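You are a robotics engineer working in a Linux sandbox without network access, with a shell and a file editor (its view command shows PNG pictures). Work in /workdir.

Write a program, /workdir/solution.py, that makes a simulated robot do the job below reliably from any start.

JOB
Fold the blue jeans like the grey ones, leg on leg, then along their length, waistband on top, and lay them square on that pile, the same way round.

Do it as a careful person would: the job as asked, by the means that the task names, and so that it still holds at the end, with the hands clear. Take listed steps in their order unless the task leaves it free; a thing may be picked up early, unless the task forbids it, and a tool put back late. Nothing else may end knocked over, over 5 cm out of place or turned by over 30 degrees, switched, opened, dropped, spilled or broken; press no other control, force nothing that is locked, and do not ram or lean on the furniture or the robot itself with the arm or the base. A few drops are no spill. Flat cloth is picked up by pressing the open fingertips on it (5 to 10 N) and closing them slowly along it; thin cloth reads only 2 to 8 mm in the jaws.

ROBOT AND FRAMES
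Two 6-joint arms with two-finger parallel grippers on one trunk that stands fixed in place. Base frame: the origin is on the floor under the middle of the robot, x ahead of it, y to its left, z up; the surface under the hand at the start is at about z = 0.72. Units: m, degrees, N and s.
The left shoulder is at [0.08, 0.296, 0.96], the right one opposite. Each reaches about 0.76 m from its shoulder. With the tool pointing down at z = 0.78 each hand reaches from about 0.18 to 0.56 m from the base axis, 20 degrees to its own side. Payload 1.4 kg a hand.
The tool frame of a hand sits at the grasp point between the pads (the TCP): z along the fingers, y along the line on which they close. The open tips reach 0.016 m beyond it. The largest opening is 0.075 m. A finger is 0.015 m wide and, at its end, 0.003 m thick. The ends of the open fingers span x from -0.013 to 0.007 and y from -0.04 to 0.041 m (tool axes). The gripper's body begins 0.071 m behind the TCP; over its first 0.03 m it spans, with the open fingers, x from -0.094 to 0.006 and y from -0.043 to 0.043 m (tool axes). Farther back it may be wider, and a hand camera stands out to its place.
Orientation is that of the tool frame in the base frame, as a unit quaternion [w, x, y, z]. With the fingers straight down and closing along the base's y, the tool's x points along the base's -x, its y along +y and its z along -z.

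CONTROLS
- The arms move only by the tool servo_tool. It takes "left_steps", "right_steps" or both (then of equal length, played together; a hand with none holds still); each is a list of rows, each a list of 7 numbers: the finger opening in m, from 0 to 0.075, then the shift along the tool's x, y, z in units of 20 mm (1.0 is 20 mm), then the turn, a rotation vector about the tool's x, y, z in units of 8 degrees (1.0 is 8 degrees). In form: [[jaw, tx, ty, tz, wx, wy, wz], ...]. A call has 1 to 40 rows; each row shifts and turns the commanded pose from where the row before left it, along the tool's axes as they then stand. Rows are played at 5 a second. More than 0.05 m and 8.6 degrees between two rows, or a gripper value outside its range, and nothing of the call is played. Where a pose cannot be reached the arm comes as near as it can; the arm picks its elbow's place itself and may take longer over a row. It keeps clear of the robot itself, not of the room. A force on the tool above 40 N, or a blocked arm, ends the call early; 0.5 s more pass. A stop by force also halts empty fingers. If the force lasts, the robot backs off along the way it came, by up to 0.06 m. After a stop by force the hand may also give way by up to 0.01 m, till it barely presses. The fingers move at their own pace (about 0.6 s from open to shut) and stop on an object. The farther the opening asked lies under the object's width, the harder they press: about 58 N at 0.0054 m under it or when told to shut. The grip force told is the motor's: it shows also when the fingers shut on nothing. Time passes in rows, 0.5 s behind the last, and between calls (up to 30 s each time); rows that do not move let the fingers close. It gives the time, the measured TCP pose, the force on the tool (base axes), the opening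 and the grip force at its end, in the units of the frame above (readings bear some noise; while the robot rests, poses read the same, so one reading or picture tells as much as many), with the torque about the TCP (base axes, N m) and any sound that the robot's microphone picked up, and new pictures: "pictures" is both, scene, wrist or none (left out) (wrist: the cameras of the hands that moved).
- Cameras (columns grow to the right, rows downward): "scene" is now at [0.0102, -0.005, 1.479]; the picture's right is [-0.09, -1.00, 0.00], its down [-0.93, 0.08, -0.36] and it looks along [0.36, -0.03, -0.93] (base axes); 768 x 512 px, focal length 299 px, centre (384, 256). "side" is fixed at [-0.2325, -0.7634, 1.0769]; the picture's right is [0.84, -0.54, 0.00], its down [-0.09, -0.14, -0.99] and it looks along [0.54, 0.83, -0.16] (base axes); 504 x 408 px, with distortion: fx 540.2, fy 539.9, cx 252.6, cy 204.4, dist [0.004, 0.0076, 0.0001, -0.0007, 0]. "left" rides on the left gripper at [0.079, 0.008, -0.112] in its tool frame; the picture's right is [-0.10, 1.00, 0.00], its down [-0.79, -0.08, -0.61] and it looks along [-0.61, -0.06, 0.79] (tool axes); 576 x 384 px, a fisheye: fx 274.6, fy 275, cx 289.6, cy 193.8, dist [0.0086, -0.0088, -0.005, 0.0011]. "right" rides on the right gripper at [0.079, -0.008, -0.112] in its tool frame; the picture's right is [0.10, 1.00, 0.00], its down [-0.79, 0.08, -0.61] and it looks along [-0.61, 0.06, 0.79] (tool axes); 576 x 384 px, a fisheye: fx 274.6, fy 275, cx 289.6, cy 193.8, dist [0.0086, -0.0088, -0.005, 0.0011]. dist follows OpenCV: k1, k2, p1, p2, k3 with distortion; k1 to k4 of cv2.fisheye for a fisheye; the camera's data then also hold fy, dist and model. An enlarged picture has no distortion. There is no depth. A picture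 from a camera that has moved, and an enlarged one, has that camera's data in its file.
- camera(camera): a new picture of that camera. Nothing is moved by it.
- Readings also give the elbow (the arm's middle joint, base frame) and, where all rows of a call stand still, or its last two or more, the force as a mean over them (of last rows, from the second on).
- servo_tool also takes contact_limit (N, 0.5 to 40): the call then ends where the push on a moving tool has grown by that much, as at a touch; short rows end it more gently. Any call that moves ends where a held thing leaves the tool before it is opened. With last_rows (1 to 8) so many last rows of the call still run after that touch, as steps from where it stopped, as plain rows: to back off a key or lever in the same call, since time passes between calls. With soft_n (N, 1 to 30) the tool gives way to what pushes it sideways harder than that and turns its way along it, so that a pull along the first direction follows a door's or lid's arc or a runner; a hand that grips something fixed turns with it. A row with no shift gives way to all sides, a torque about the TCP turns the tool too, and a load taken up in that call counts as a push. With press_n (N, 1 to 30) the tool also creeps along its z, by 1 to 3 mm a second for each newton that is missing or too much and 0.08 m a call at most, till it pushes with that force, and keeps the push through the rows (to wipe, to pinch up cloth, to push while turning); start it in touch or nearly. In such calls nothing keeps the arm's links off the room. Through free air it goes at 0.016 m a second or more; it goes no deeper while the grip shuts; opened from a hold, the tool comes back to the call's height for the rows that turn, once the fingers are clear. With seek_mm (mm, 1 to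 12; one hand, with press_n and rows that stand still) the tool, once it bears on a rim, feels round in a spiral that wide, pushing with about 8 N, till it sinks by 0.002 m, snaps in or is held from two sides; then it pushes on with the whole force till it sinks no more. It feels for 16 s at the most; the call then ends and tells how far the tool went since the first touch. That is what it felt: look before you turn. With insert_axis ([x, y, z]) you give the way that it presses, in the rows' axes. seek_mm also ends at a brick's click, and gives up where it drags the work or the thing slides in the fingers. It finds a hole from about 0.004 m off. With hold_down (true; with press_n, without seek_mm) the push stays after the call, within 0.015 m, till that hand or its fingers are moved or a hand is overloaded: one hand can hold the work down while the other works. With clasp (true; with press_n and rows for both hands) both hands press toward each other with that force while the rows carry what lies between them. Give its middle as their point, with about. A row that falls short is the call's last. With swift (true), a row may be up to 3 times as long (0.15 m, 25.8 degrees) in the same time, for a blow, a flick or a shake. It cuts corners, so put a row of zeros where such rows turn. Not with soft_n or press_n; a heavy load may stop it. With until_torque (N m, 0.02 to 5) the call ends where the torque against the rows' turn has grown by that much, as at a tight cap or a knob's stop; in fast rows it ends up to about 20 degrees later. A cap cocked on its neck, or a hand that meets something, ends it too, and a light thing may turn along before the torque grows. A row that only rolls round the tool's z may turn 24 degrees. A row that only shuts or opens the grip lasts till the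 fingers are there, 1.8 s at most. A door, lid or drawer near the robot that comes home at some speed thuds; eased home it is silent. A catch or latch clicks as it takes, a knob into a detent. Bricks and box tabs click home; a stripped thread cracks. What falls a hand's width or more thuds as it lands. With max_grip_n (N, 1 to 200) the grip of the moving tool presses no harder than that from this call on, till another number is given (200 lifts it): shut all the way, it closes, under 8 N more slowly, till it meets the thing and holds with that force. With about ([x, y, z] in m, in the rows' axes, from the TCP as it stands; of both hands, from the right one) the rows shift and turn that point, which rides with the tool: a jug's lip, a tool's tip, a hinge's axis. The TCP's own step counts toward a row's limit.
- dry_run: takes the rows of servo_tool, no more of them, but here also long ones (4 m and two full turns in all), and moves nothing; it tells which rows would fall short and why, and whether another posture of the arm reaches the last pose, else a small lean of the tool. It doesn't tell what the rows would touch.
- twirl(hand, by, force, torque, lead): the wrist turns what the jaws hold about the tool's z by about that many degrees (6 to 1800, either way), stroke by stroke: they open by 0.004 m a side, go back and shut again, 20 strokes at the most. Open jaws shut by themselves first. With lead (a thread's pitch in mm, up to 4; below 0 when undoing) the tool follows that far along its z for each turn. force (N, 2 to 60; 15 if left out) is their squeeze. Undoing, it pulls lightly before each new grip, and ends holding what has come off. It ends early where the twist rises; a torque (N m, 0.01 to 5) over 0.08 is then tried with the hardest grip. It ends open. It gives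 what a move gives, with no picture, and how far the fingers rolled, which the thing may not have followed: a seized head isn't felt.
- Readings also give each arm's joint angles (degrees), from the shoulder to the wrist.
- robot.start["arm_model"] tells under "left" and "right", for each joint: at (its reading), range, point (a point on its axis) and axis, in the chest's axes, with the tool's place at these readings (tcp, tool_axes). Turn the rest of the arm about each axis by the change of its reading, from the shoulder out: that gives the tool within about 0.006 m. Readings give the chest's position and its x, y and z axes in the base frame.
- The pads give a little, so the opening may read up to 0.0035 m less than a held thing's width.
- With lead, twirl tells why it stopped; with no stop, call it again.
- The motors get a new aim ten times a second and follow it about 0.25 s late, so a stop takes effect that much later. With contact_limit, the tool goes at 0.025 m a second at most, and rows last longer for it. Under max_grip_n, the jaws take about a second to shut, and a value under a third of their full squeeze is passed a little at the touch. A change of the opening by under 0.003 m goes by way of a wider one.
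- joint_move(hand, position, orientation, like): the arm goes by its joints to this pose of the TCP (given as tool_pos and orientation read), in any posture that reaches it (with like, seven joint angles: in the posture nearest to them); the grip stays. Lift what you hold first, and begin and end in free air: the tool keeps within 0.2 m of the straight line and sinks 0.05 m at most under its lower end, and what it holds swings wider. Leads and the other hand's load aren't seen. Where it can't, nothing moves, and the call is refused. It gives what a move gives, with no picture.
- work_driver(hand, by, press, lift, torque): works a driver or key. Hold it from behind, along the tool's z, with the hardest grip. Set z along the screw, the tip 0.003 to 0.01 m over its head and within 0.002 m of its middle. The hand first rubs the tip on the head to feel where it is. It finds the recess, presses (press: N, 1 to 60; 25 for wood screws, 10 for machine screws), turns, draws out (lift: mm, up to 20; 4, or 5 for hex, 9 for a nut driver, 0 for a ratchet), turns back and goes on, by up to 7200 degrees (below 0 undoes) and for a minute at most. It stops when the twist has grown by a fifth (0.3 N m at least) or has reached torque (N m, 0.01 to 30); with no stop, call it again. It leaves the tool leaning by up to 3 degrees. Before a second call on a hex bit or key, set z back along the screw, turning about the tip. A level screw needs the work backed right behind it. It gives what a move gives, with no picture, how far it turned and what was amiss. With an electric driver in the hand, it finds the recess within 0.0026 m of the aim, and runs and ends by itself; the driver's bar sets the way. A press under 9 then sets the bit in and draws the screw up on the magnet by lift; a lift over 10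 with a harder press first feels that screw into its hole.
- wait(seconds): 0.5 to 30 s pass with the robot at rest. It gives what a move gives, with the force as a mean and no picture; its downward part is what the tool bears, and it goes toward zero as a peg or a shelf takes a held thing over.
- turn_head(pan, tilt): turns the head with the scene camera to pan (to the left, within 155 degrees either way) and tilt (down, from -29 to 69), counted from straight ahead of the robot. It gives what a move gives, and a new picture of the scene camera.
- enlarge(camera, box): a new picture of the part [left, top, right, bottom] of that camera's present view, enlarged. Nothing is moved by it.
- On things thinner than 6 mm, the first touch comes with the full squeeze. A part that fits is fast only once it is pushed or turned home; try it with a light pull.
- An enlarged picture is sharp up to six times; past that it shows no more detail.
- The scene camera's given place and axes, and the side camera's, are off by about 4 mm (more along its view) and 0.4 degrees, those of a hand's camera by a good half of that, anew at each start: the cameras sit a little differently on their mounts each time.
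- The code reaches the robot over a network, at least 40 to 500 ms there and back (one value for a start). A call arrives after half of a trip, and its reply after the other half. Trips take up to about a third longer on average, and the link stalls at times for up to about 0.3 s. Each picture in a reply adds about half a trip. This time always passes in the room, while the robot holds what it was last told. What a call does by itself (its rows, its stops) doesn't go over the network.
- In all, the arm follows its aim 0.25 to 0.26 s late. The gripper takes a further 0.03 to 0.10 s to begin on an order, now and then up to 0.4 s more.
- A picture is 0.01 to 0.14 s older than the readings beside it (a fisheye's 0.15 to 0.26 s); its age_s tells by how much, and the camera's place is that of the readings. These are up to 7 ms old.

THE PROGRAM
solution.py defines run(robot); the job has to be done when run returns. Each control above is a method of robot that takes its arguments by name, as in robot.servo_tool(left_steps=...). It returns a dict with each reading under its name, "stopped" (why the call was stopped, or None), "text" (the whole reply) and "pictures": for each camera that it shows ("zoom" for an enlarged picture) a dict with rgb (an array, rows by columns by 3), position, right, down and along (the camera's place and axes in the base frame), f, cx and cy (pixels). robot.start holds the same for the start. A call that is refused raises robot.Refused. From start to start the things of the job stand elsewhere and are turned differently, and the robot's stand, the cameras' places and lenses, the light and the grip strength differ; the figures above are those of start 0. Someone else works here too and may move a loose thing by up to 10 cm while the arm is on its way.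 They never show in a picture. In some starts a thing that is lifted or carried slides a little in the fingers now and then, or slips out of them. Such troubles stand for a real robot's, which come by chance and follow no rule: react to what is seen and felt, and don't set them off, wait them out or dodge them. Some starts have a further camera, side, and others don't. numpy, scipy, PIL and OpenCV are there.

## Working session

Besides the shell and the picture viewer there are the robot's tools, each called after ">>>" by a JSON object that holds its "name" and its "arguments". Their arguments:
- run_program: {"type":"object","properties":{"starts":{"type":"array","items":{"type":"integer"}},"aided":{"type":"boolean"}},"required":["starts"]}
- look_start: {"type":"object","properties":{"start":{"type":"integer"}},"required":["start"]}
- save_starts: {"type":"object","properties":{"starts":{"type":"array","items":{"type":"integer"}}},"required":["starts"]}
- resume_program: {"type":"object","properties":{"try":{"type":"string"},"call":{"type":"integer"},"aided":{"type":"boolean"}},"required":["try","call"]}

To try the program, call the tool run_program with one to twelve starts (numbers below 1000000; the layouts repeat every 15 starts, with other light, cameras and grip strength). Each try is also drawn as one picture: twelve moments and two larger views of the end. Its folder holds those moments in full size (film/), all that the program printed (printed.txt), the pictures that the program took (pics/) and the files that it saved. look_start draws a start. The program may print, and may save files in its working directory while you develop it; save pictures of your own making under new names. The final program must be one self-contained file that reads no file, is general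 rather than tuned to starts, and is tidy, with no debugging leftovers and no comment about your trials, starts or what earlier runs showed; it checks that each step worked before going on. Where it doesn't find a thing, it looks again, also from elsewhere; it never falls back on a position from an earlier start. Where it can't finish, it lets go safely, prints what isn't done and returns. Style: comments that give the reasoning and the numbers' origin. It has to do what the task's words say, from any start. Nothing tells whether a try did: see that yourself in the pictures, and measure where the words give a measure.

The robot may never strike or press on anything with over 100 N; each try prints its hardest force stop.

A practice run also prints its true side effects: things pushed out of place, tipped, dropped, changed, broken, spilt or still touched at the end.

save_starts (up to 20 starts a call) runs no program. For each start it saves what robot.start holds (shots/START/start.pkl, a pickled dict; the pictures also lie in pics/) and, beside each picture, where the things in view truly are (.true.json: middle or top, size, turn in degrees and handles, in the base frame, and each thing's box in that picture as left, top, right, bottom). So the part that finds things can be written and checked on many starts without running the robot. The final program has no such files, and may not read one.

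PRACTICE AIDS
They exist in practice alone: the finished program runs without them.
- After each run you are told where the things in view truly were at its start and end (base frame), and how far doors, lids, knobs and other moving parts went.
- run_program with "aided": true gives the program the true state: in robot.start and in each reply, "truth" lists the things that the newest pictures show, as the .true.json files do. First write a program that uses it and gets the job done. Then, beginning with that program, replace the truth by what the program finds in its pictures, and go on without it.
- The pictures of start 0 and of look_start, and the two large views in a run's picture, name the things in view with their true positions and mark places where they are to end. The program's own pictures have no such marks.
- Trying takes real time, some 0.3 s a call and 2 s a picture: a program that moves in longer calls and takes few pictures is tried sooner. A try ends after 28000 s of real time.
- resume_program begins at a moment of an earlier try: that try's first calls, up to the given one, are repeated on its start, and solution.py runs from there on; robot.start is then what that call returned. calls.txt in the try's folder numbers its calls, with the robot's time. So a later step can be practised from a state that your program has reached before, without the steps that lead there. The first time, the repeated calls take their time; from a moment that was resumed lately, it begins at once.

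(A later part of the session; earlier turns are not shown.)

View /workdir/pics/m.png

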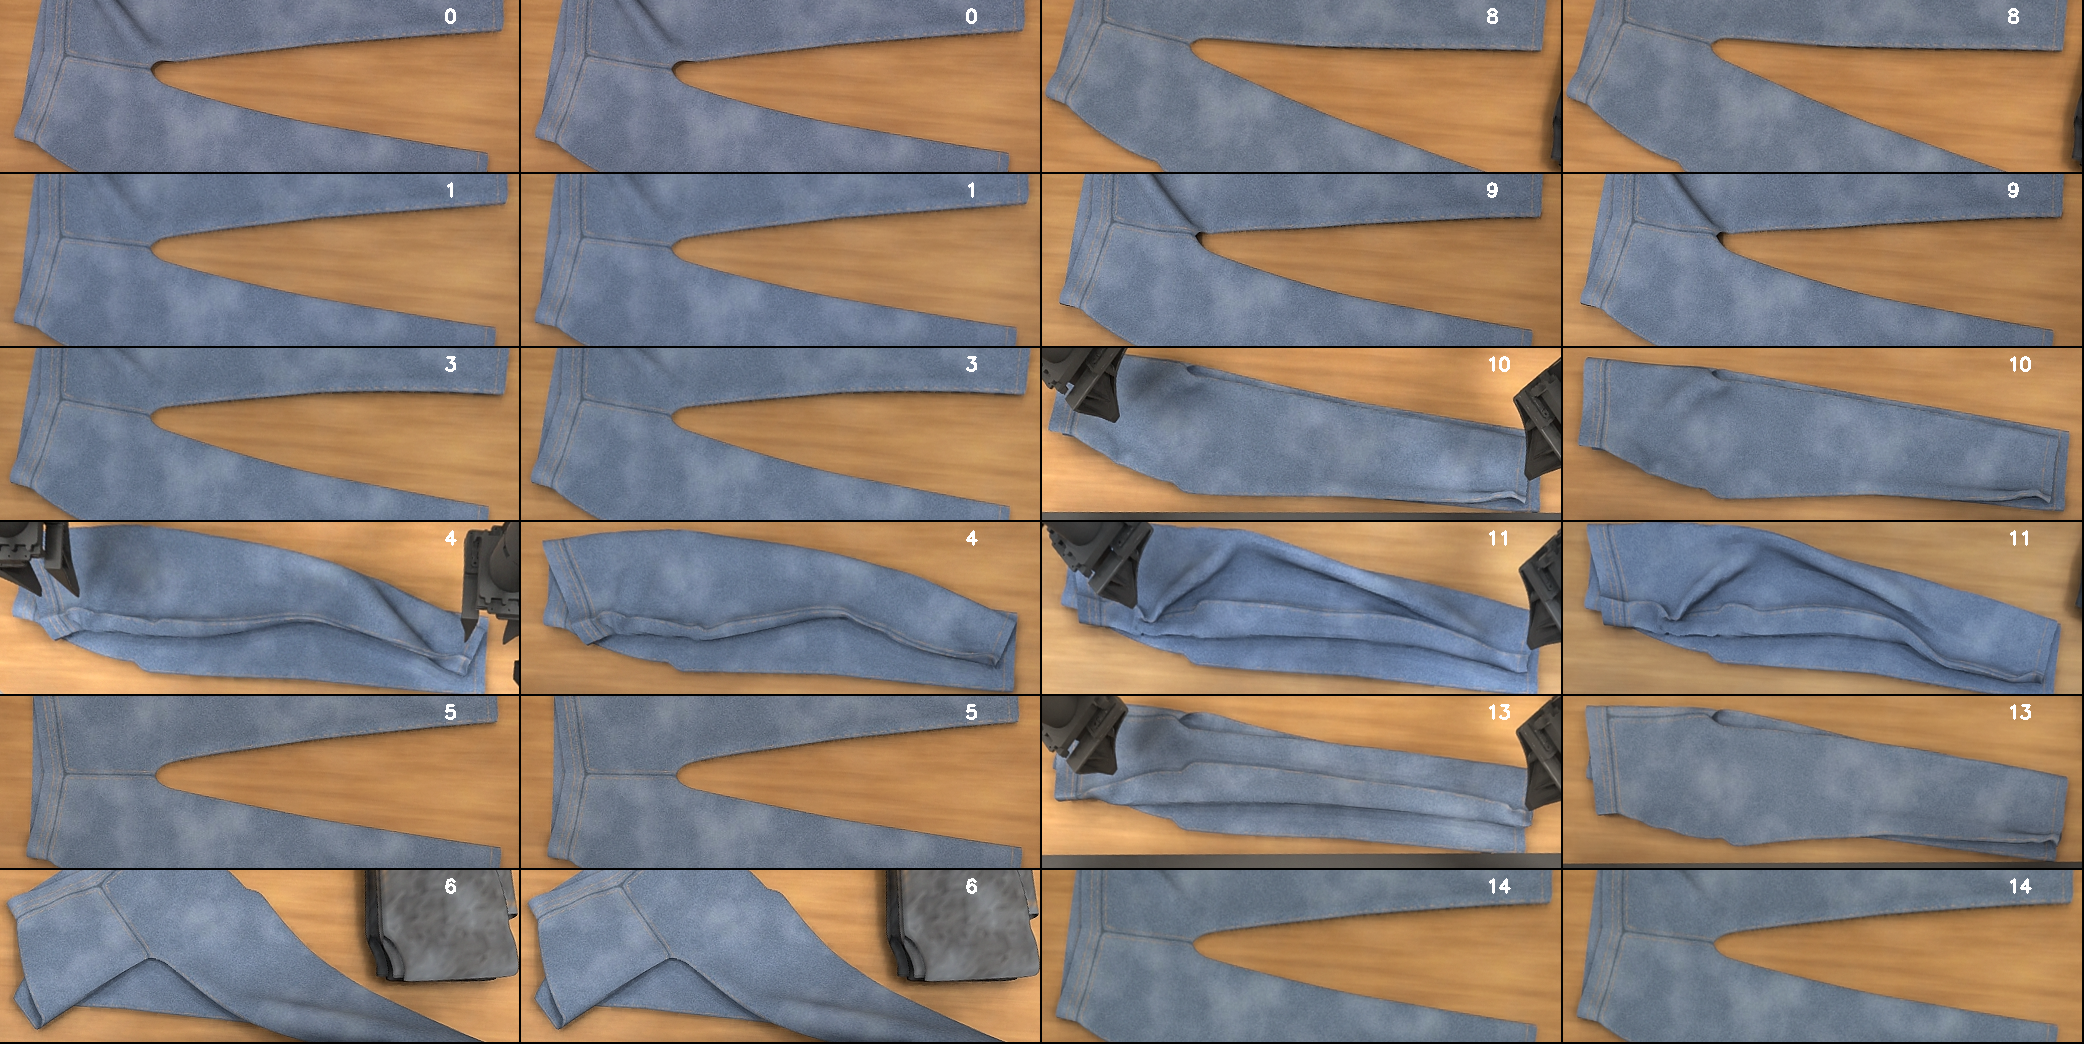

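```bash
cd /workdir/dev; ls; wc -l *.py; cat base.py; cat rig.py
```

```text
base.py
colors.py
e.py
exp1.py
exp10.py
exp11.py
exp12.py
exp13.py
exp14.py
exp15.py
exp16.py
exp17.py
exp2.py
exp3.py
exp4.py
exp5.py
exp6.py
exp7.py
exp8.py
exp9.py
fake.py
fitarm.py
fitarm2.py
fitarm3.py
grid.py
handcal.py
job.py
job_old.py
last.py
log.txt
mk.sh
mont.py
pinchstat.py
reach.py
resume.py
rig.py
see.py
seq.py
show.sh
td.py
template.npy
tsee.py
util.py
wr.py
   90 base.py
   20 colors.py
   23 e.py
   40 exp1.py
   23 exp10.py
   15 exp11.py
   10 exp12.py
   30 exp13.py
   13 exp14.py
   20 exp15.py
   16 exp16.py
   14 exp17.py
   34 exp2.py
   26 exp3.py
   23 exp4.py
   28 exp5.py
   28 exp6.py
   23 exp7.py
   43 exp8.py
    7 exp9.py
   29 fake.py
   29 fitarm.py
   24 fitarm2.py
   21 fitarm3.py
   17 grid.py
   49 handcal.py
  211 job.py
  173 job_old.py
    8 last.py
   11 mont.py
   16 pinchstat.py
   15 reach.py
    8 resume.py
  112 rig.py
   81 see.py
   19 seq.py
   10 td.py
   19 tsee.py
   21 util.py
   14 wr.py
 1413 total
import time
import numpy as np
import cv2
from scipy.spatial.transform import Rotation as Rot, Slerp
from scipy.optimize import least_squares

HANDS = ("left", "right")
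DOWN = np.diag([-1.0, 1.0, -1.0])

def rot_of(q):
    return Rot.from_quat([q[1], q[2], q[3], q[0]]).as_matrix()

def rz(deg):
    return Rot.from_euler("z", deg, degrees=True).as_matrix()

def tool_axes(yaw=0.0, lean=0.0, toward=0.0):
    """down, turned by yaw about the vertical, then tips leaned by `lean` toward heading `toward`."""
    a = np.radians(toward)
    axis = np.array([np.sin(a), -np.cos(a), 0.0])
    return Rot.from_rotvec(axis * np.radians(lean)).as_matrix() @ rz(yaw) @ DOWN

class Arm:
    def __init__(self, start, hand):
        m = start["arm_model"][hand]
        self.use = [0, 1, 3, 4, 5, 6]
        c = np.array(start["chest position"]); A = np.array(start["chest axes"]).T
        self.at = np.array(m["at"])[self.use]
        self.range = np.array(m["range"])[self.use]
        self.point = np.array(m["point"])[self.use] @ A.T + c
        self.axis = np.array(m["axis"])[self.use] @ A.T
        self.axis /= np.linalg.norm(self.axis, axis=1)[:, None]
        self.tcp = A @ np.array(m["tcp"]) + c
        self.axes = Rot.from_matrix(A @ np.array(m["tool_axes"]).T).as_matrix()
    def fk(self, q, full=False):
        Rs = Rot.from_rotvec(self.axis * np.radians(q - self.at)[:, None]).as_matrix()
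        R = np.eye(3); t = np.zeros(3); pts = []; axs = []
        for Ri, p, a in zip(Rs, self.point, self.axis):
            pts.append(R @ p + t); axs.append(R @ a)
            t = t + R @ (p - Ri @ p); R = R @ Ri
        if full:
            return R @ self.tcp + t, R @ self.axes, np.array(pts), np.array(axs)
        return R @ self.tcp + t, R @ self.axes
    def ik(self, p, R, q0=None, elbow=42.0):
        q = np.array(self.at if q0 is None else q0, float)
        lo, hi = self.range[:, 0] + 4, self.range[:, 1] - 4
        lo[2] = elbow
        q = np.clip(q, lo, hi); w = 0.03
        for _ in range(60):
            pp, RR, pts, axs = self.fk(q, True)
            e = np.r_[p - pp - TIP * RR[:, 2], w * Rot.from_matrix(R @ RR.T).as_rotvec()]
            J = np.r_[np.cross(axs, pp + TIP * RR[:, 2] - pts).T, w * axs.T]
            free = np.ones(6, bool)
            for _ in range(4):
                Jf = J * free
                dq = np.degrees(np.linalg.solve(Jf.T @ Jf + 1e-5 * np.eye(6), Jf.T @ e))
                stuck = ((q <= lo) & (dq < 0)) | ((q >= hi) & (dq > 0))
                if not stuck.any(): break
                free &= ~stuck
            q = np.clip(q + dq * min(1, 15 / (np.abs(dq).max() + 1e-9)), lo, hi)
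            if np.abs(dq).max() < 0.01: break
        return q, np.linalg.norm(e[:3]), np.degrees(np.linalg.norm(e[3:]) / w)

def project(pic, pts):
    d = np.asarray(pts, float) - pic["position"]
    x, y, z = d @ np.asarray(pic["right"]), d @ np.asarray(pic["down"]), d @ np.asarray(pic["along"])
    fx, fy = pic["f"], pic.get("fy", pic["f"])
    if pic.get("model") == "fisheye":
        r = np.hypot(x, y) + 1e-12
        th = np.arctan2(r, z); k = pic["dist"]
        s = th * (1 + k[0] * th**2 + k[1] * th**4 + k[2] * th**6 + k[3] * th**8) / r
    else:
        s = 1 / np.maximum(z, 1e-6)
    return np.stack([pic["cx"] + fx * x * s, pic["cy"] + fy * y * s], -1)

def blueness(rgb):
    f = cv2.GaussianBlur(rgb.astype(np.float32), (0, 0), 0.7) + 3
    return np.log(f[..., 2] / f[..., 0])

def sample(pic, img, pts):
    uv = project(pic, pts).astype(np.float32) - 0.5
    return cv2.remap(img, uv[..., 0], uv[..., 1], cv2.INTER_LINEAR, borderValue=float("nan"))

def edge_ahead(pic, tip, out, half=0.01, span=0.06):
    u = np.arange(-span, span, 0.0005); v = np.linspace(-half, half, 9)
    side = np.cross([0, 0, 1.0], out)
    b = sample(pic, blueness(pic["rgb"]), tip + u[:, None, None] * out + v[None, :, None] * side)
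    b = np.nanmedian(b, 1)
    wood = b < -0.3
    cost = np.cumsum(wood) + (np.sum(~wood) - np.cumsum(~wood))
    return u[np.argmin(cost)]

np.set_printoptions(precision=4, suppress=True, linewidth=200)
TABLE = 0.72
TIP = 0.016
LAG = np.array([0.35, 1.35, 1.0, 1.2, 0.6, 1.0])
STIFF = np.array([80.0, 80, 80, 20, 10, 10])
SIDE = {'left': 1, 'right': -1}
def log(*a):
    open('log.txt','a').write(' '.join(str(np.round(x,4)) if isinstance(x,(float,list,np.ndarray)) and np.asarray(x).dtype.kind=='f' else str(x) for x in a)+'\n')
def P(*a): return np.array(a, float)
def angle_between(A, B):
    return np.degrees(Rot.from_matrix(A.T @ B).magnitude())
def blend(a, b, t):
    return (a[0] + (b[0] - a[0]) * t, Rot.from_rotvec(Rot.from_matrix(b[1] @ a[1].T).as_rotvec() * t).as_matrix() @ a[1])

class Hand:
    def __init__(self, start, name):
        self.name = name
        self.arm = Arm(start, name)
        self.sent = (np.array(start[name + "_tool_pos"]), rot_of(start[name + "_orientation"]))
        self.q = np.array(start[name + "_joint angles"])[self.arm.use]
        self.aim = (self.sent[0] + TIP * self.sent[1][:, 2], self.sent[1])
        self.slack = np.zeros(6)
        self.push = np.zeros(3)
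        w = start[name + "_gripper_width"]
        self.jaw = 0.0 if start[name + "_grip_force"] > 10 else min(w, 0.075)
    def command(self, pose):
        q, miss, bent = self.arm.ik(pose[0], pose[1], self.q)
        if miss > 0.005 and miss > getattr(self,'worst',0)+0.005: self.worst=miss; log('   !! ik miss', self.name, pose[0], round(miss, 4), q.round(0))
        self.slack = np.clip(self.slack + np.clip((q - self.q) / 0.3, -1, 1), -1, 1)
        self.q, self.aim = q, pose
        p, R, pts, axs = self.arm.fk(q, True)
        load = np.degrees(np.cross(axs, pose[0] - pts) @ self.push / STIFF)
        qc = np.clip(q + LAG * self.slack + load, self.arm.range[:, 0] + 1, self.arm.range[:, 1] - 1)
        return self.arm.fk(qc)
    def row(self, pose):
        (p0, R0), self.sent = self.sent, pose
        return [float(self.jaw), *(R0.T @ (pose[0] - p0) / 0.02).tolist(), *(np.degrees(Rot.from_matrix(R0.T @ pose[1]).as_rotvec()) / 8).tolist()]

class Rig:
    def __init__(self, robot):
        self.robot = robot
        self.last = robot.start
        self.hand = {h: Hand(robot.start, h) for h in HANDS}
    def tip(self, h):
        R = rot_of(self.last[h + "_orientation"])
        return np.array(self.last[h + "_tool_pos"]) + TIP * R[:, 2], R
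    def report(self, tag, hands=HANDS):
        r = self.last
        for h in hands:
            p, R = self.tip(h); a = self.hand[h].aim
            log('%-6s t=%.1f %s'%(tag,r['time'],h[0].upper()), p.round(3), 'err', ((p - a[0])*1000).round(0), np.degrees(Rot.from_matrix(R @ a[1].T).as_rotvec()).round(0), 'F', r[h + '_force'], 'w', r[h + '_gripper_width'], r['stopped'] or '')
    def play(self, paths, jaws=None, pushes=None, tag='', **opts):
        rows = {h: [] for h in paths}
        for k in range(len(next(iter(paths.values())))):
            goal = {}
            for h in paths:
                hand = self.hand[h]
                if jaws and h in jaws: hand.jaw = jaws[h][k]
                if pushes and h in pushes: hand.push = pushes[h][k]
                goal[h] = (hand.sent, hand.command(paths[h][k]))
            n = int(np.ceil(max(max(np.linalg.norm(a[0] - b[0]) / 0.048, angle_between(a[1], b[1]) / 8.3, 1) for a, b in goal.values())))
            for h, (a, b) in goal.items():
                rows[h] += [self.hand[h].row(blend(a, b, (i + 1) / n)) for i in range(n)]
        n = len(next(iter(rows.values())))
        for i in range(0, n, 40):
            self.last = self.robot.servo_tool(**{h + "_steps": r[i:i + 40] for h, r in rows.items()}, **opts)
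            extra=[l for l in self.last['text'].split('\n') if l and not l.startswith(('left_','right_','time','chest','head','left joints','right joints','stops so far'))]
            if extra: log('   TEXT', str(extra)[:230])
            if self.last["stopped"] or "out of reach" in self.last["text"]:
                for h in paths:
                    hand = self.hand[h]
                    if not self.last["stopped"] and h + " hand out of reach" not in self.last["text"]: continue
                    hand.aim = self.tip(h)
                    hand.sent = (np.array(self.last[h + "_tool_pos"]), hand.aim[1])
                    hand.q = np.array(self.last[h + "_joint angles"])[hand.arm.use]
                    hand.slack = np.zeros(6); hand.push = np.zeros(3)
                break
        if tag: self.report(tag, paths)
        return self.last
    def go(self, step=0.035, turn=6.5, jaw=None, tag='go', rest=0, opts={}, **ways):
        ways = {h: [self.hand[h].aim] + (w if isinstance(w, list) else [w]) for h, w in ways.items()}
        m = len(next(iter(ways.values())))
        paths = {h: [] for h in ways}
        for k in range(1, m):
            n = max(max(np.linalg.norm(w[k][0] - w[k - 1][0]) / step, angle_between(w[k][1], w[k - 1][1]) / turn) for w in ways.values())
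            n = max(1, int(np.ceil(n - 1e-6)))
            for h, w in ways.items():
                paths[h] += [blend(w[k - 1], w[k], (i + 1) / n) for i in range(n)]
        for h in ways:
            paths[h] += paths[h][-1:] * rest
            self.hand[h].push = np.zeros(3)
            if jaw is not None: self.hand[h].jaw = jaw
        return self.play(paths, tag=tag, **opts)
    def still(self, hands, jaws, force=None, tag='still', **opts):
        pushes = None if force is None else {h: [P(0, 0, -f) for f in np.broadcast_to(force, len(jaws))] for h in hands}
        return self.play({h: [self.hand[h].aim] * len(jaws) for h in hands}, {h: jaws for h in hands}, pushes, tag=tag, **opts)
    def close(self, hands, speed=0.004, to=0.0, tag='close', **opts):
        j0 = max(self.hand[h].jaw for h in hands)
        n = int(np.ceil(abs(j0 - to) / speed))
        jaws = {h: list(np.linspace(self.hand[h].jaw, to, n + 1)[1:]) + [to] * 2 for h in hands}
        paths = {h: [(self.hand[h].aim[0] + P(0, 0, -0.0003 * (k % 2 == 0)), self.hand[h].aim[1]) for k in range(n + 2)] for h in hands}
        return self.play(paths, jaws, tag=tag, **opts)
    def zoom(self, x0, x1, y0, y1, z=0.74):
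        pic = self.scene
        uv = project(pic, [[x, y, z] for x in (x0, x1) for y in (y0, y1)])
        b = [int(v) for v in (*np.maximum(uv.min(0),0), *np.minimum(uv.max(0),[767,511]))]
        return self.robot.enlarge(camera='scene', box=b)['pictures']['zoom']
    def park(self, hands=HANDS):
        self.go(tag='', **{h: [(P(0.33,0.45*SIDE[h],0.95), tool_axes(30*SIDE[h])), (P(0.10, 0.58 * SIDE[h], 0.97), tool_axes(75 * SIDE[h]))] for h in hands})
    def unpark(self, hands=HANDS):
        self.go(tag='', **{h: (P(0.33,0.45*SIDE[h],0.95), tool_axes(30*SIDE[h])) for h in hands})
```

```bash
cd /workdir/dev; cat see.py; cat job.py
```

```text
RES = 0.002
GX, GY = np.meshgrid(np.arange(0.10, 0.90, RES), np.arange(-1.0, 0.8, RES), indexing="ij")
def disc(r): return cv2.getStructuringElement(cv2.MORPH_ELLIPSE, (2 * int(round(r / RES)) + 1,) * 2)
def opened(m, r): return cv2.morphologyEx(m.astype(np.uint8), cv2.MORPH_OPEN, disc(r)) > 0
def grown(m, r): return cv2.dilate(m.astype(np.uint8), disc(r)) > 0
def largest(m):
    n, lab, st, _ = cv2.connectedComponentsWithStats(m.astype(np.uint8), connectivity=4)
    return lab == 1 + np.argmax(st[1:, 4]) if n > 1 else np.zeros_like(m)
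def heading(deg): return P(np.cos(np.radians(deg)), np.sin(np.radians(deg)), 0)
def up(z): return P(0, 0, z)

class View:
    def __init__(self, pic, z=TABLE + 0.008):
        self.pic, self.z = pic, z
        pts = np.stack([GX, GY, np.full_like(GX, z)], -1)
        self.b = sample(pic, blueness(pic["rgb"]), pts)
        self.wood = np.median(self.b[self.b < -0.45])
        core = largest(opened(self.b > self.wood + 0.87, 0.006))
        self.level = np.median(self.b[core])
        self.blue = largest(opened(grown(core, 0.008) & (self.b > (self.wood + self.level) / 2), 0.002))

class Shape:
    def __init__(self, mask, head):
        self.head = head
        self.S, self.T = heading(head), heading(head + 90)
        p = np.stack([GX[mask], GY[mask], 0 * GX[mask]], -1)
        self.s, self.t = p @ self.S, p @ self.T
        self.s0, self.s1 = np.percentile(self.s, [0.15, 99.85])
        self.length = self.s1 - self.s0
        self.area = len(p) * RES ** 2
    def at(self, s, t, z=0.0): return s * self.S + t * self.T + up(TABLE + z)
    def across(self, s, w=0.005):
        t = self.t[np.abs(self.s - s) < w]
        return np.percentile(t, [0.5, 99.5])
    def along(self, t, w=0.008):
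        s = self.s[np.abs(self.t - t) < w]
        return np.percentile(s, [0.2, 99.8])

def flat_shape(mask):
    p = np.stack([GX[mask], GY[mask]], -1)
    w, v = np.linalg.eigh(np.cov(p.T)); a = v[:, 1] * -np.sign(v[1, 1])
    sh = Shape(mask, np.degrees(np.arctan2(a[1], a[0])))
    for _ in range(2):
        ss = sh.s0 + sh.length * np.linspace(0.04, 0.96, 20)
        k = np.polyfit(ss, [sh.across(s).mean() for s in ss], 1)
        sh = Shape(mask, sh.head + np.degrees(k[0]))
    sh.mid = np.median([sh.across(s).mean() for s in sh.s0 + sh.length * np.linspace(0.04, 0.96, 20)])
    return sh

def strip_shape(mask, head, lo=0.33, hi=0.95):
    sh = Shape(mask, head)
    for _ in range(2):
        ss = sh.s0 + sh.length * np.linspace(lo, hi, 16)
        k = np.polyfit(ss, [sh.across(s)[0] for s in ss], 1)
        sh = Shape(mask, sh.head + np.degrees(k[0]))
    return sh

def find_pile(pic, blue, wood, height=0.054):
    top = TABLE + height
    pts = np.stack([GX, GY, np.full_like(GX, top)], -1)
    f = cv2.GaussianBlur(pic["rgb"].astype(np.float32), (0, 0), 0.7) + 3
    b = sample(pic, np.log(f[..., 2] / f[..., 0]), pts)
    green = sample(pic, np.log(f[..., 1] ** 2 / f[..., 0] / f[..., 2]), pts)
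    isw = b < wood + 0.3
    grey = (b > wood + 0.4) & (green < np.median(green[isw]) + 0.12)
    cam = np.asarray(pic["position"]); k = (top - cam[2]) / (TABLE - cam[2])
    n, lab, st, _ = cv2.connectedComponentsWithStats(opened(grey, 0.008).astype(np.uint8), connectivity=4)
    best = None
    for i in range(1, n):
        m = lab == i
        if not 0.025 < st[i, 4] * RES ** 2 < 0.09 or np.median(b[m]) > wood + 0.87: continue
        ring = grown(m, 0.014) & ~grown(m, 0.004)
        score = isw[ring].mean()
        if score > 0.5 and (best is None or score > best[0]): best = score, m
    if best is None: return None
    m = best[1]
    # top face: the points whose foot also falls within the silhouette
    u = ((cam[0] + (GX - cam[0]) * k - GX[0, 0]) / RES).astype(np.float32); v = ((cam[1] + (GY - cam[1]) * k - GY[0, 0]) / RES).astype(np.float32)
    face = m & (cv2.remap(m.astype(np.uint8), v, u, cv2.INTER_NEAREST) > 0)
    return m, face, b

BASE = {h: P(0.06, 0.3 * SIDE[h], 0) for h in HANDS}
HELD = 0.0022
V = {}
class Again(Exception): pass
def turned(R, axis, deg): return Rot.from_rotvec(np.asarray(axis, float) * np.radians(deg)).as_matrix() @ R
def tilt(R, lean, toward): return turned(R, heading(toward - 90), lean)
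def bearing(v): return np.degrees(np.arctan2(v[1], v[0]))

def reach(g, h, tip, R, toward=None, most=44, elbow=55):
    """R leaned as little as needed for the arm to reach tip; and whether it does"""
    if toward is None: toward = bearing(tip - BASE[h])
    if abs(tip[1]) < 0.5 and tip[2] < 0.85: R = tilt(R, np.clip((tip[0] - (0.28 if abs(R[1, 1]) > 0.8 else 0.255)) / 0.002, -25, 0), 0)
    for lean in np.arange(0, most + 1, 2.0):
        Rl = tilt(R, lean, toward)
        if g.hand[h].arm.ik(tip, Rl, None, elbow)[2] < 1: return Rl, True
    return Rl, False
def pose(g, h, tip, R, **k): return tip, reach(g, h, tip, R, **k)[0]

def look(g, zoom=True, tag=''):
    g.park()
    r = g.robot.camera(camera='scene'); pic = r['pictures']['scene']
    g.scene = pic
    v = View(pic)
    for t in r.get('truth', []):
        if 'blue' in t['name']: log('TRUE', tag, t['centre'], str(t.get('corners')), t.get('top_z'), t.get('size'), t.get('turn'))
    if zoom:
        g.zoom(GX[v.blue].min() - 0.05, GX[v.blue].max() + 0.05, GY[v.blue].min() - 0.05, GY[v.blue].max() + 0.05)
    return v

class Grip:
    """hold: where the inner fingertip stays; end: the way to the outer finger; edges: (point, way out, tolerance)"""
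    def __init__(self, hold, end, axes, edges, jaw, roll, force=4.5, squeeze=None, follow=1.0):
        self.hold, self.end, self.axes, self.edges, self.jaw, self.roll, self.force = hold, end, axes, edges, jaw, roll, force
        self.squeeze = force if squeeze is None else squeeze; self.follow = follow
        self.shift = np.zeros(3); self.offset = np.zeros(3); self.torque = 0
    def centre(self, a=0):
        """between the fingertips when the jaws are shut by the share a"""
        r = np.radians(self.roll)
        return self.hold + self.jaw / 2 * (self.end * np.cos(r) * (1 - a * self.follow) + up(abs(np.sin(r)) * (1 - a)))
    @property
    def R(self):
        return turned(self.axes(self.centre() + self.shift), np.cross(up(1), self.end), self.roll)

def settle(g, grips):
    todo = dict(grips)
    for k in range(4):
        R = {h: q.R for h, q in todo.items()}; at = {h: q.centre() + q.shift for h, q in todo.items()}
        for h, q in todo.items(): g.hand[h].jaw = q.jaw
        g.go(**{h: (at[h] + up(0.04), R[h]) for h in todo}, tag='', step=0.035 if k == 0 else 0.014)
        paths = {h: [(at[h] + up(z), R[h]) for z in (0.025, 0.014, 0.006, 0, 0, 0, 0)] for h in todo}
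        r = g.play(paths, None, {h: [up(-f * q.force) for f in (0, 0, 0, 0, 0.6, 1, 1)] for h, q in todo.items()}, pictures='wrist')
        if r['stopped']:
            for q in todo.values(): q.shift += up(0.003)
            continue
        for h, q in list(todo.items()):
            seen = g.tip(h)[0] - q.centre()
            errors = [edge_ahead(r['pictures'][h], point + seen, way, 0.006, 0.05) for point, way, _ in q.edges]
            q.torque = float(np.dot(r[h + '_ft_torque'], np.cross(q.end, up(1))))
            log('  settle', h[0], errors, 'F', r[h + '_force'], 'tq %.2f' % q.torque, 'err', ((seen - q.shift) * 1000).round(0), 'lean %.0f' % np.degrees(np.arccos(-g.tip(h)[1][2, 2])))
            fix = sum(e * way for e, (_, way, _) in zip(errors, q.edges))
            q.offset = (seen + fix) * P(1, 1, 0)
            if all(abs(e) < tol for e, (_, _, tol) in zip(errors, q.edges)) or k == 3: del todo[h]
            else: q.shift += 0.8 * fix * min(1, 0.035 / np.linalg.norm(fix))
        if not todo: break

def shut(g, grips, speed=0.006):
    n = int(np.ceil(max(q.jaw for q in grips.values()) / speed))
    u = np.r_[np.arange(1, n + 1) / n, 1, 1]
    paths = {h: [(q.centre(a) + q.shift + up(0.0003 * (k % 2)), g.hand[h].aim[1]) for k, a in enumerate(u)] for h, q in grips.items()}
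    g.play(paths, {h: list(q.jaw * (1 - u)) for h, q in grips.items()}, {h: [up(-q.squeeze)] * len(u) for h, q in grips.items()}, pictures='wrist')
    for h, q in grips.items(): q.held = paths[h][-1][0]

def holds(g, h): return g.last[h + '_gripper_width'] >= HELD and g.last[h + '_grip_force'] > 20

def pinch(g, grips):
    g.unpark(list(grips))
    todo = dict(grips)
    for attempt in range(4):
        settle(g, todo); shut(g, todo)
        w = [g.last[h + '_gripper_width'] for h in todo]; F = [g.last[h + '_force'][2] for h in todo]
        g.go(**{h: (q.held + up(0.02), g.hand[h].aim[1]) for h, q in todo.items()}, step=0.008, rest=1, tag='')
        log('  w', list(todo), w, F, [g.last[h + '_gripper_width'] for h in todo])
        todo = {h: q for h, q in todo.items() if not holds(g, h)}
        if not todo: return
        log('  MISS', list(todo))
        g.still(list(todo), [0.02, 0.04], tag='')
        for h, q in todo.items():
            q.force += 1
    raise Again('no grip')

def release(g, goals, ahead, gap, nudge, rise=0.003):
    """open a little and push ahead, which rolls the turned-back edge out"""
    n = max(1, int(np.ceil(nudge / 0.012)))
    steps = [(0.0005, 0), (0.001, 0), (0.0015, 0)] + [(nudge * (i + 1) / n, rise * (i + 1) / n) for i in range(n)] + [(nudge + 0.004, z) for z in (0.015, 0.04, 0.07)]
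    paths = {h: [(p + ahead * a + up(z), R) for a, z in steps] for h, (p, R) in goals.items()}
    g.play(paths, {h: [gap / 2] + [gap] * (len(steps) - 2) + [max(gap, 0.05)] for h in goals}, pictures='wrist')

def fold_legs(g, sh):
    edge = lambda s: sh.across(sh.s0 + s)[1] - sh.mid
    spot = lambda s, t, z=0.003: sh.at(sh.s0 + s, sh.mid + t, z)
    yaw = sh.head + 90; inset = V['inset']
    axes = lambda h, y: lambda p: reach(g, h, p, tool_axes(y, 20, y), y, 24)[0]
    s = V['sl']; jaw = V['jl']
    yl = yaw + np.degrees(np.arctan2(edge(s) - edge(s - jaw), jaw))
    t = edge(0.02) - 0.025
    left = Grip(spot(s, edge(s)) - heading(yl) * inset, heading(yl + 90), axes('left', yl),
                [(spot(s - jaw / 2, edge(s - jaw / 2)), heading(yl), 0.004), (spot(sh.along(sh.mid + t)[0] - sh.s0, t), -sh.S, 0.009)], jaw, V['rl'], follow=V['fl'])
    t = edge(sh.length - 0.025); hem = sh.along(sh.mid + t - 0.02)[1] - sh.s0
    right = Grip(spot(hem - V['dr0'], t - V['insr']), sh.S, axes('right', yaw),
                 [(spot(hem - 0.015, t), sh.T, 0.004), (spot(hem, t - 0.025), sh.S, 0.005)], 0.045, V['rr'], squeeze=3)
    grips = {'left': left, 'right': right}
    pinch(g, grips)
    S = {h: q.centre(1) @ sh.S - sh.s0 for h, q in grips.items()}; T = {h: q.centre(1) @ sh.T - sh.mid for h, q in grips.items()}
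    log('  off', left.offset, right.offset)
    J = lambda h, ds, t, z: spot(S[h] + ds, t, z) + grips[h].offset
    land = {'left': T['left'] - V['dl'], 'right': T['right'] - V['dr']}
    end = {h: reach(g, h, J(h, 0, -land[h], 0.01), tool_axes(y, V['lm'], -90 * SIDE[h]), 0)[0] for h, y in (('left', yaw - V['YL']), ('right', yaw + V['YR']))}
    R0 = {h: g.hand[h].aim[1] for h in HANDS}
    Rm = lambda h, u: blend((0, R0[h]), (0, end[h]), min(1, u * 1.3))[1]
    sk = V['slack']
    L = [(J('left', 0.004, T['left'] - 0.02, 0.05), Rm('left', 0))]; R = [(J('right', -sk, T['right'] - 0.022, 0.06), Rm('right', 0))]
    ts = [(0.7, 0.115), (0.36, 0.135), (0.0, 0.125), (-0.35, 0.105), (-0.65, 0.075), (-0.9, 0.045)]
    for k, (th, (t, z)) in enumerate(zip([45, 70, 92, 110, 130, 152], ts)):
        c, s = np.cos(np.radians(th)), np.sin(np.radians(th)); u = (k + 1) / 6
        rl = T['left'] - 0.012 - (V['dl'] - 0.012) * u
        L.append((J('left', 0.004, rl * c, 0.003 + 0.95 * rl * s), Rm('left', u)))
        R.append((J('right', -sk, t * (T['right'] * 0.87 if t > 0 else land['right']), z), Rm('right', u)))
    goal = {h: (J(h, 0, -land[h], V['z']), end[h]) for h in HANDS}
    r = g.go(left=L + [goal['left']], right=R + [goal['right']], tag='down', step=0.025, rest=1, opts=dict(pictures='wrist'))
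    release(g, goal, -sh.T, 0.04, 0)
    g.zoom(0.15, 0.65, sh.at(sh.s1, 0)[1] - 0.1, sh.at(sh.s0, 0)[1] + 0.1)
    for tl, tr in V['strokes']:
        spread(g, {'left': spot(V['ssl'], -tl, 0.008) + left.offset, 'right': spot(V['ssr'], -tr, 0.008) + right.offset}, -sh.T)

def spread(g, spots, way):
    roll = V['sroll']; n = 6; along = way * np.cos(np.radians(roll)) + up(np.sin(np.radians(roll)))
    R = {h: reach(g, h, p + way * 0.03, tool_axes(bearing(-way) - 90 * SIDE[h], roll, bearing(way)), -90 * SIDE[h])[0] for h, p in spots.items()}
    g.go(**{h: (p + up(0.045), R[h]) for h, p in spots.items()}, jaw=0.005, tag='')
    gaps = [0.005] * 5 + list(np.linspace(0.005, 0.075, n + 1)[1:]) + [0.075] * 4
    lift = [0.025, 0.012, 0.004, 0, 0] + [0] * (n + 1) + [0.008, 0.025, 0.045]
    paths = {h: [(p + along * gap / 2 + up(z), R[h]) for gap, z in zip(gaps, lift)] for h, p in spots.items()}
    push = [0, 0, 0, 0.5] + [1] * (n + 2) + [0] * 3
    g.play(paths, {h: gaps for h in spots}, {h: [up(-f * V['sforce']) for f in push] for h in spots}, pictures='wrist')

def end_grip(g, h, sh, t, sign, depth, jaw, roll):
    end = sh.S * sign; yaw = sh.head + 90
    edge = sh.at(sh.along(t)[int(sign > 0)], t, 0.003)
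    return Grip(edge - end * depth, end, lambda p: reach(g, h, p, tool_axes(yaw), yaw)[0], [(edge, end, 0.005)], jaw, roll, 4, V['sq'])

def swing(g, h, start, goal, yaw, hover):
    d = goal - start; r = np.linalg.norm(d[:2]) / 2; ahead = bearing(d)
    way = []
    for a, z in [(0.1, 0.3), (0.4, 0.65), (0.8, 0.88), (1.2, 0.85), (1.55, 0.62), (1.8, 0.35), (2.0, 0.0)]:
        p = start + d * a / 2 + up(max(z * r, hover) if a > 1 else z * r)
        way.append(pose(g, h, p, tilt(tool_axes(yaw), 15 * (1 - a), ahead)))
    return way

def fold_hems(g, sh, length):
    q = end_grip(g, 'right', sh, sh.across(sh.s1 - 0.03).mean(), 1, V['dh'], 0.055, V['rh'])
    pinch(g, {'right': q})
    travel = 2 * (sh.length - V['dh'] + 0.018 - length)
    goal = q.held - sh.S * travel + up(V['zh'])
    way = swing(g, 'right', q.held, goal, sh.head + 90, 0)
    g.go(right=way, step=0.025, tag='hems', rest=1, opts=dict(pictures='wrist'))
    release(g, {'right': way[-1]}, -sh.S, V['oh'], V['nh'])

def fold_waist(g, sh):
    t = sh.across(sh.s0 + 0.025).mean(); yaw = sh.head + 90
    q = end_grip(g, 'left', sh, t, -1, V['dw'], 0.06, V['rw'])
    pinch(g, {'left': q})
    back = V['dw'] - V['over']
    travel = sh.along(t + V['tw'] - 0.02)[1] - sh.along(t)[0] - V['dw'] - back
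    start = q.held; goal = start + sh.S * travel + up(0.022) + sh.T * V['tw']
    drag = next((d for d in np.arange(0, 0.2, 0.02) if reach(g, 'left', goal - sh.S * (d - V['nw']), tool_axes(yaw), most=30, elbow=50)[1]), 0.2)
    log('  drag', drag)
    if drag:
        start = start - sh.S * drag; goal = goal - sh.S * drag
        g.go(left=pose(g, 'left', start + up(0.02), tool_axes(yaw)), step=0.015, tag='drag', rest=1, opts=dict(pictures='scene'))
    way = swing(g, 'left', start, goal, yaw, 0.02)
    r = g.go(left=way, step=0.025, tag='waist', rest=2, opts=dict(pictures='wrist'))
    spot = g.tip('left')[0] * P(1, 1, 0) + up(TABLE + 0.012) + sh.S * back - sh.T * 0.04
    e = edge_ahead(r['pictures']['left'], spot, sh.S, 0.008, 0.05)
    log('  land edge %.3f' % e)
    goal = pose(g, 'left', goal + sh.S * np.clip(e, -0.03, 0.03) * V['gw'], tilt(tool_axes(yaw), -15, sh.head))
    g.go(left=goal, step=0.012, tag='down', rest=1, opts=dict(pictures='wrist'))
    release(g, {'left': goal}, sh.S, V['ow'], V['nw'])

def carry(g, sh, pile):
    c, ph, length = pile
    t0, t1 = np.percentile(sh.t, [0.5, 99.5]); t = (t0 + t1) / 2 - V['tc']; yaw = sh.head + 90
    depth = V['dc']
    q = end_grip(g, 'right', sh, t, 1, depth, 0.075, V['rc'])
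    pinch(g, {'right': q})
    p0 = q.held; size = sh.along(t)[1] - sh.s0; hang = size - depth
    way = [pose(g, 'right', p0 - sh.S * a * hang + up(z), tool_axes(yaw)) for a, z in [(0.05, 0.04), (0.28, 0.6 * hang), (0.65, hang), (0.75, hang + 0.11)]]
    g.go(right=way, step=0.025, tag='lift', opts=dict(pictures='scene'))
    D = heading(ph); top = 0.054
    final = c + D * (size / 2 - depth) - heading(ph + 90) * V['tc'] + up(TABLE + top)
    way = [pose(g, 'right', final - D * a * hang + up(z * hang + 0.012), tool_axes(ph + 90), elbow=42) for a, z in [(1.0, 1.2), (0.97, 0.97), (0.68, 0.85), (0.4, 0.62), (0.17, 0.33), (0, 0)]]
    g.go(right=way[0], step=0.025, turn=5, tag='over', rest=5, opts=dict(pictures='both'))
    g.go(right=way[1:], step=0.02, tag='laid', rest=1, opts=dict(pictures='both'))
    g.zoom(c[0] - 0.2, c[0] + 0.2, c[1] - 0.2, c[1] + 0.2, 0.78)
    p, R = way[-1]
    g.play({'right': [(p + D * a + up(z), R) for a, z in [(0.005, 0), (0.012, 0), (0.02, 0), (0.028, 0.002), (0.032, 0.01), (0.034, 0.035), (0.034, 0.07), (0.034, 0.10)]]}, {'right': [0.015, 0.03, 0.045, 0.06, 0.075, 0.075, 0.075, 0.075]})

def pile_of(v):
    m, face, b = find_pile(v.pic, v.blue, v.wood)
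    c, wh, a = cv2.minAreaRect(np.stack([GX[face], GY[face]], -1).astype(np.float32))
    if wh[0] < wh[1]: a += 90
    return P(c[0], c[1], 0), (a + 90) % 180 - 90, max(wh) + 0.02
```

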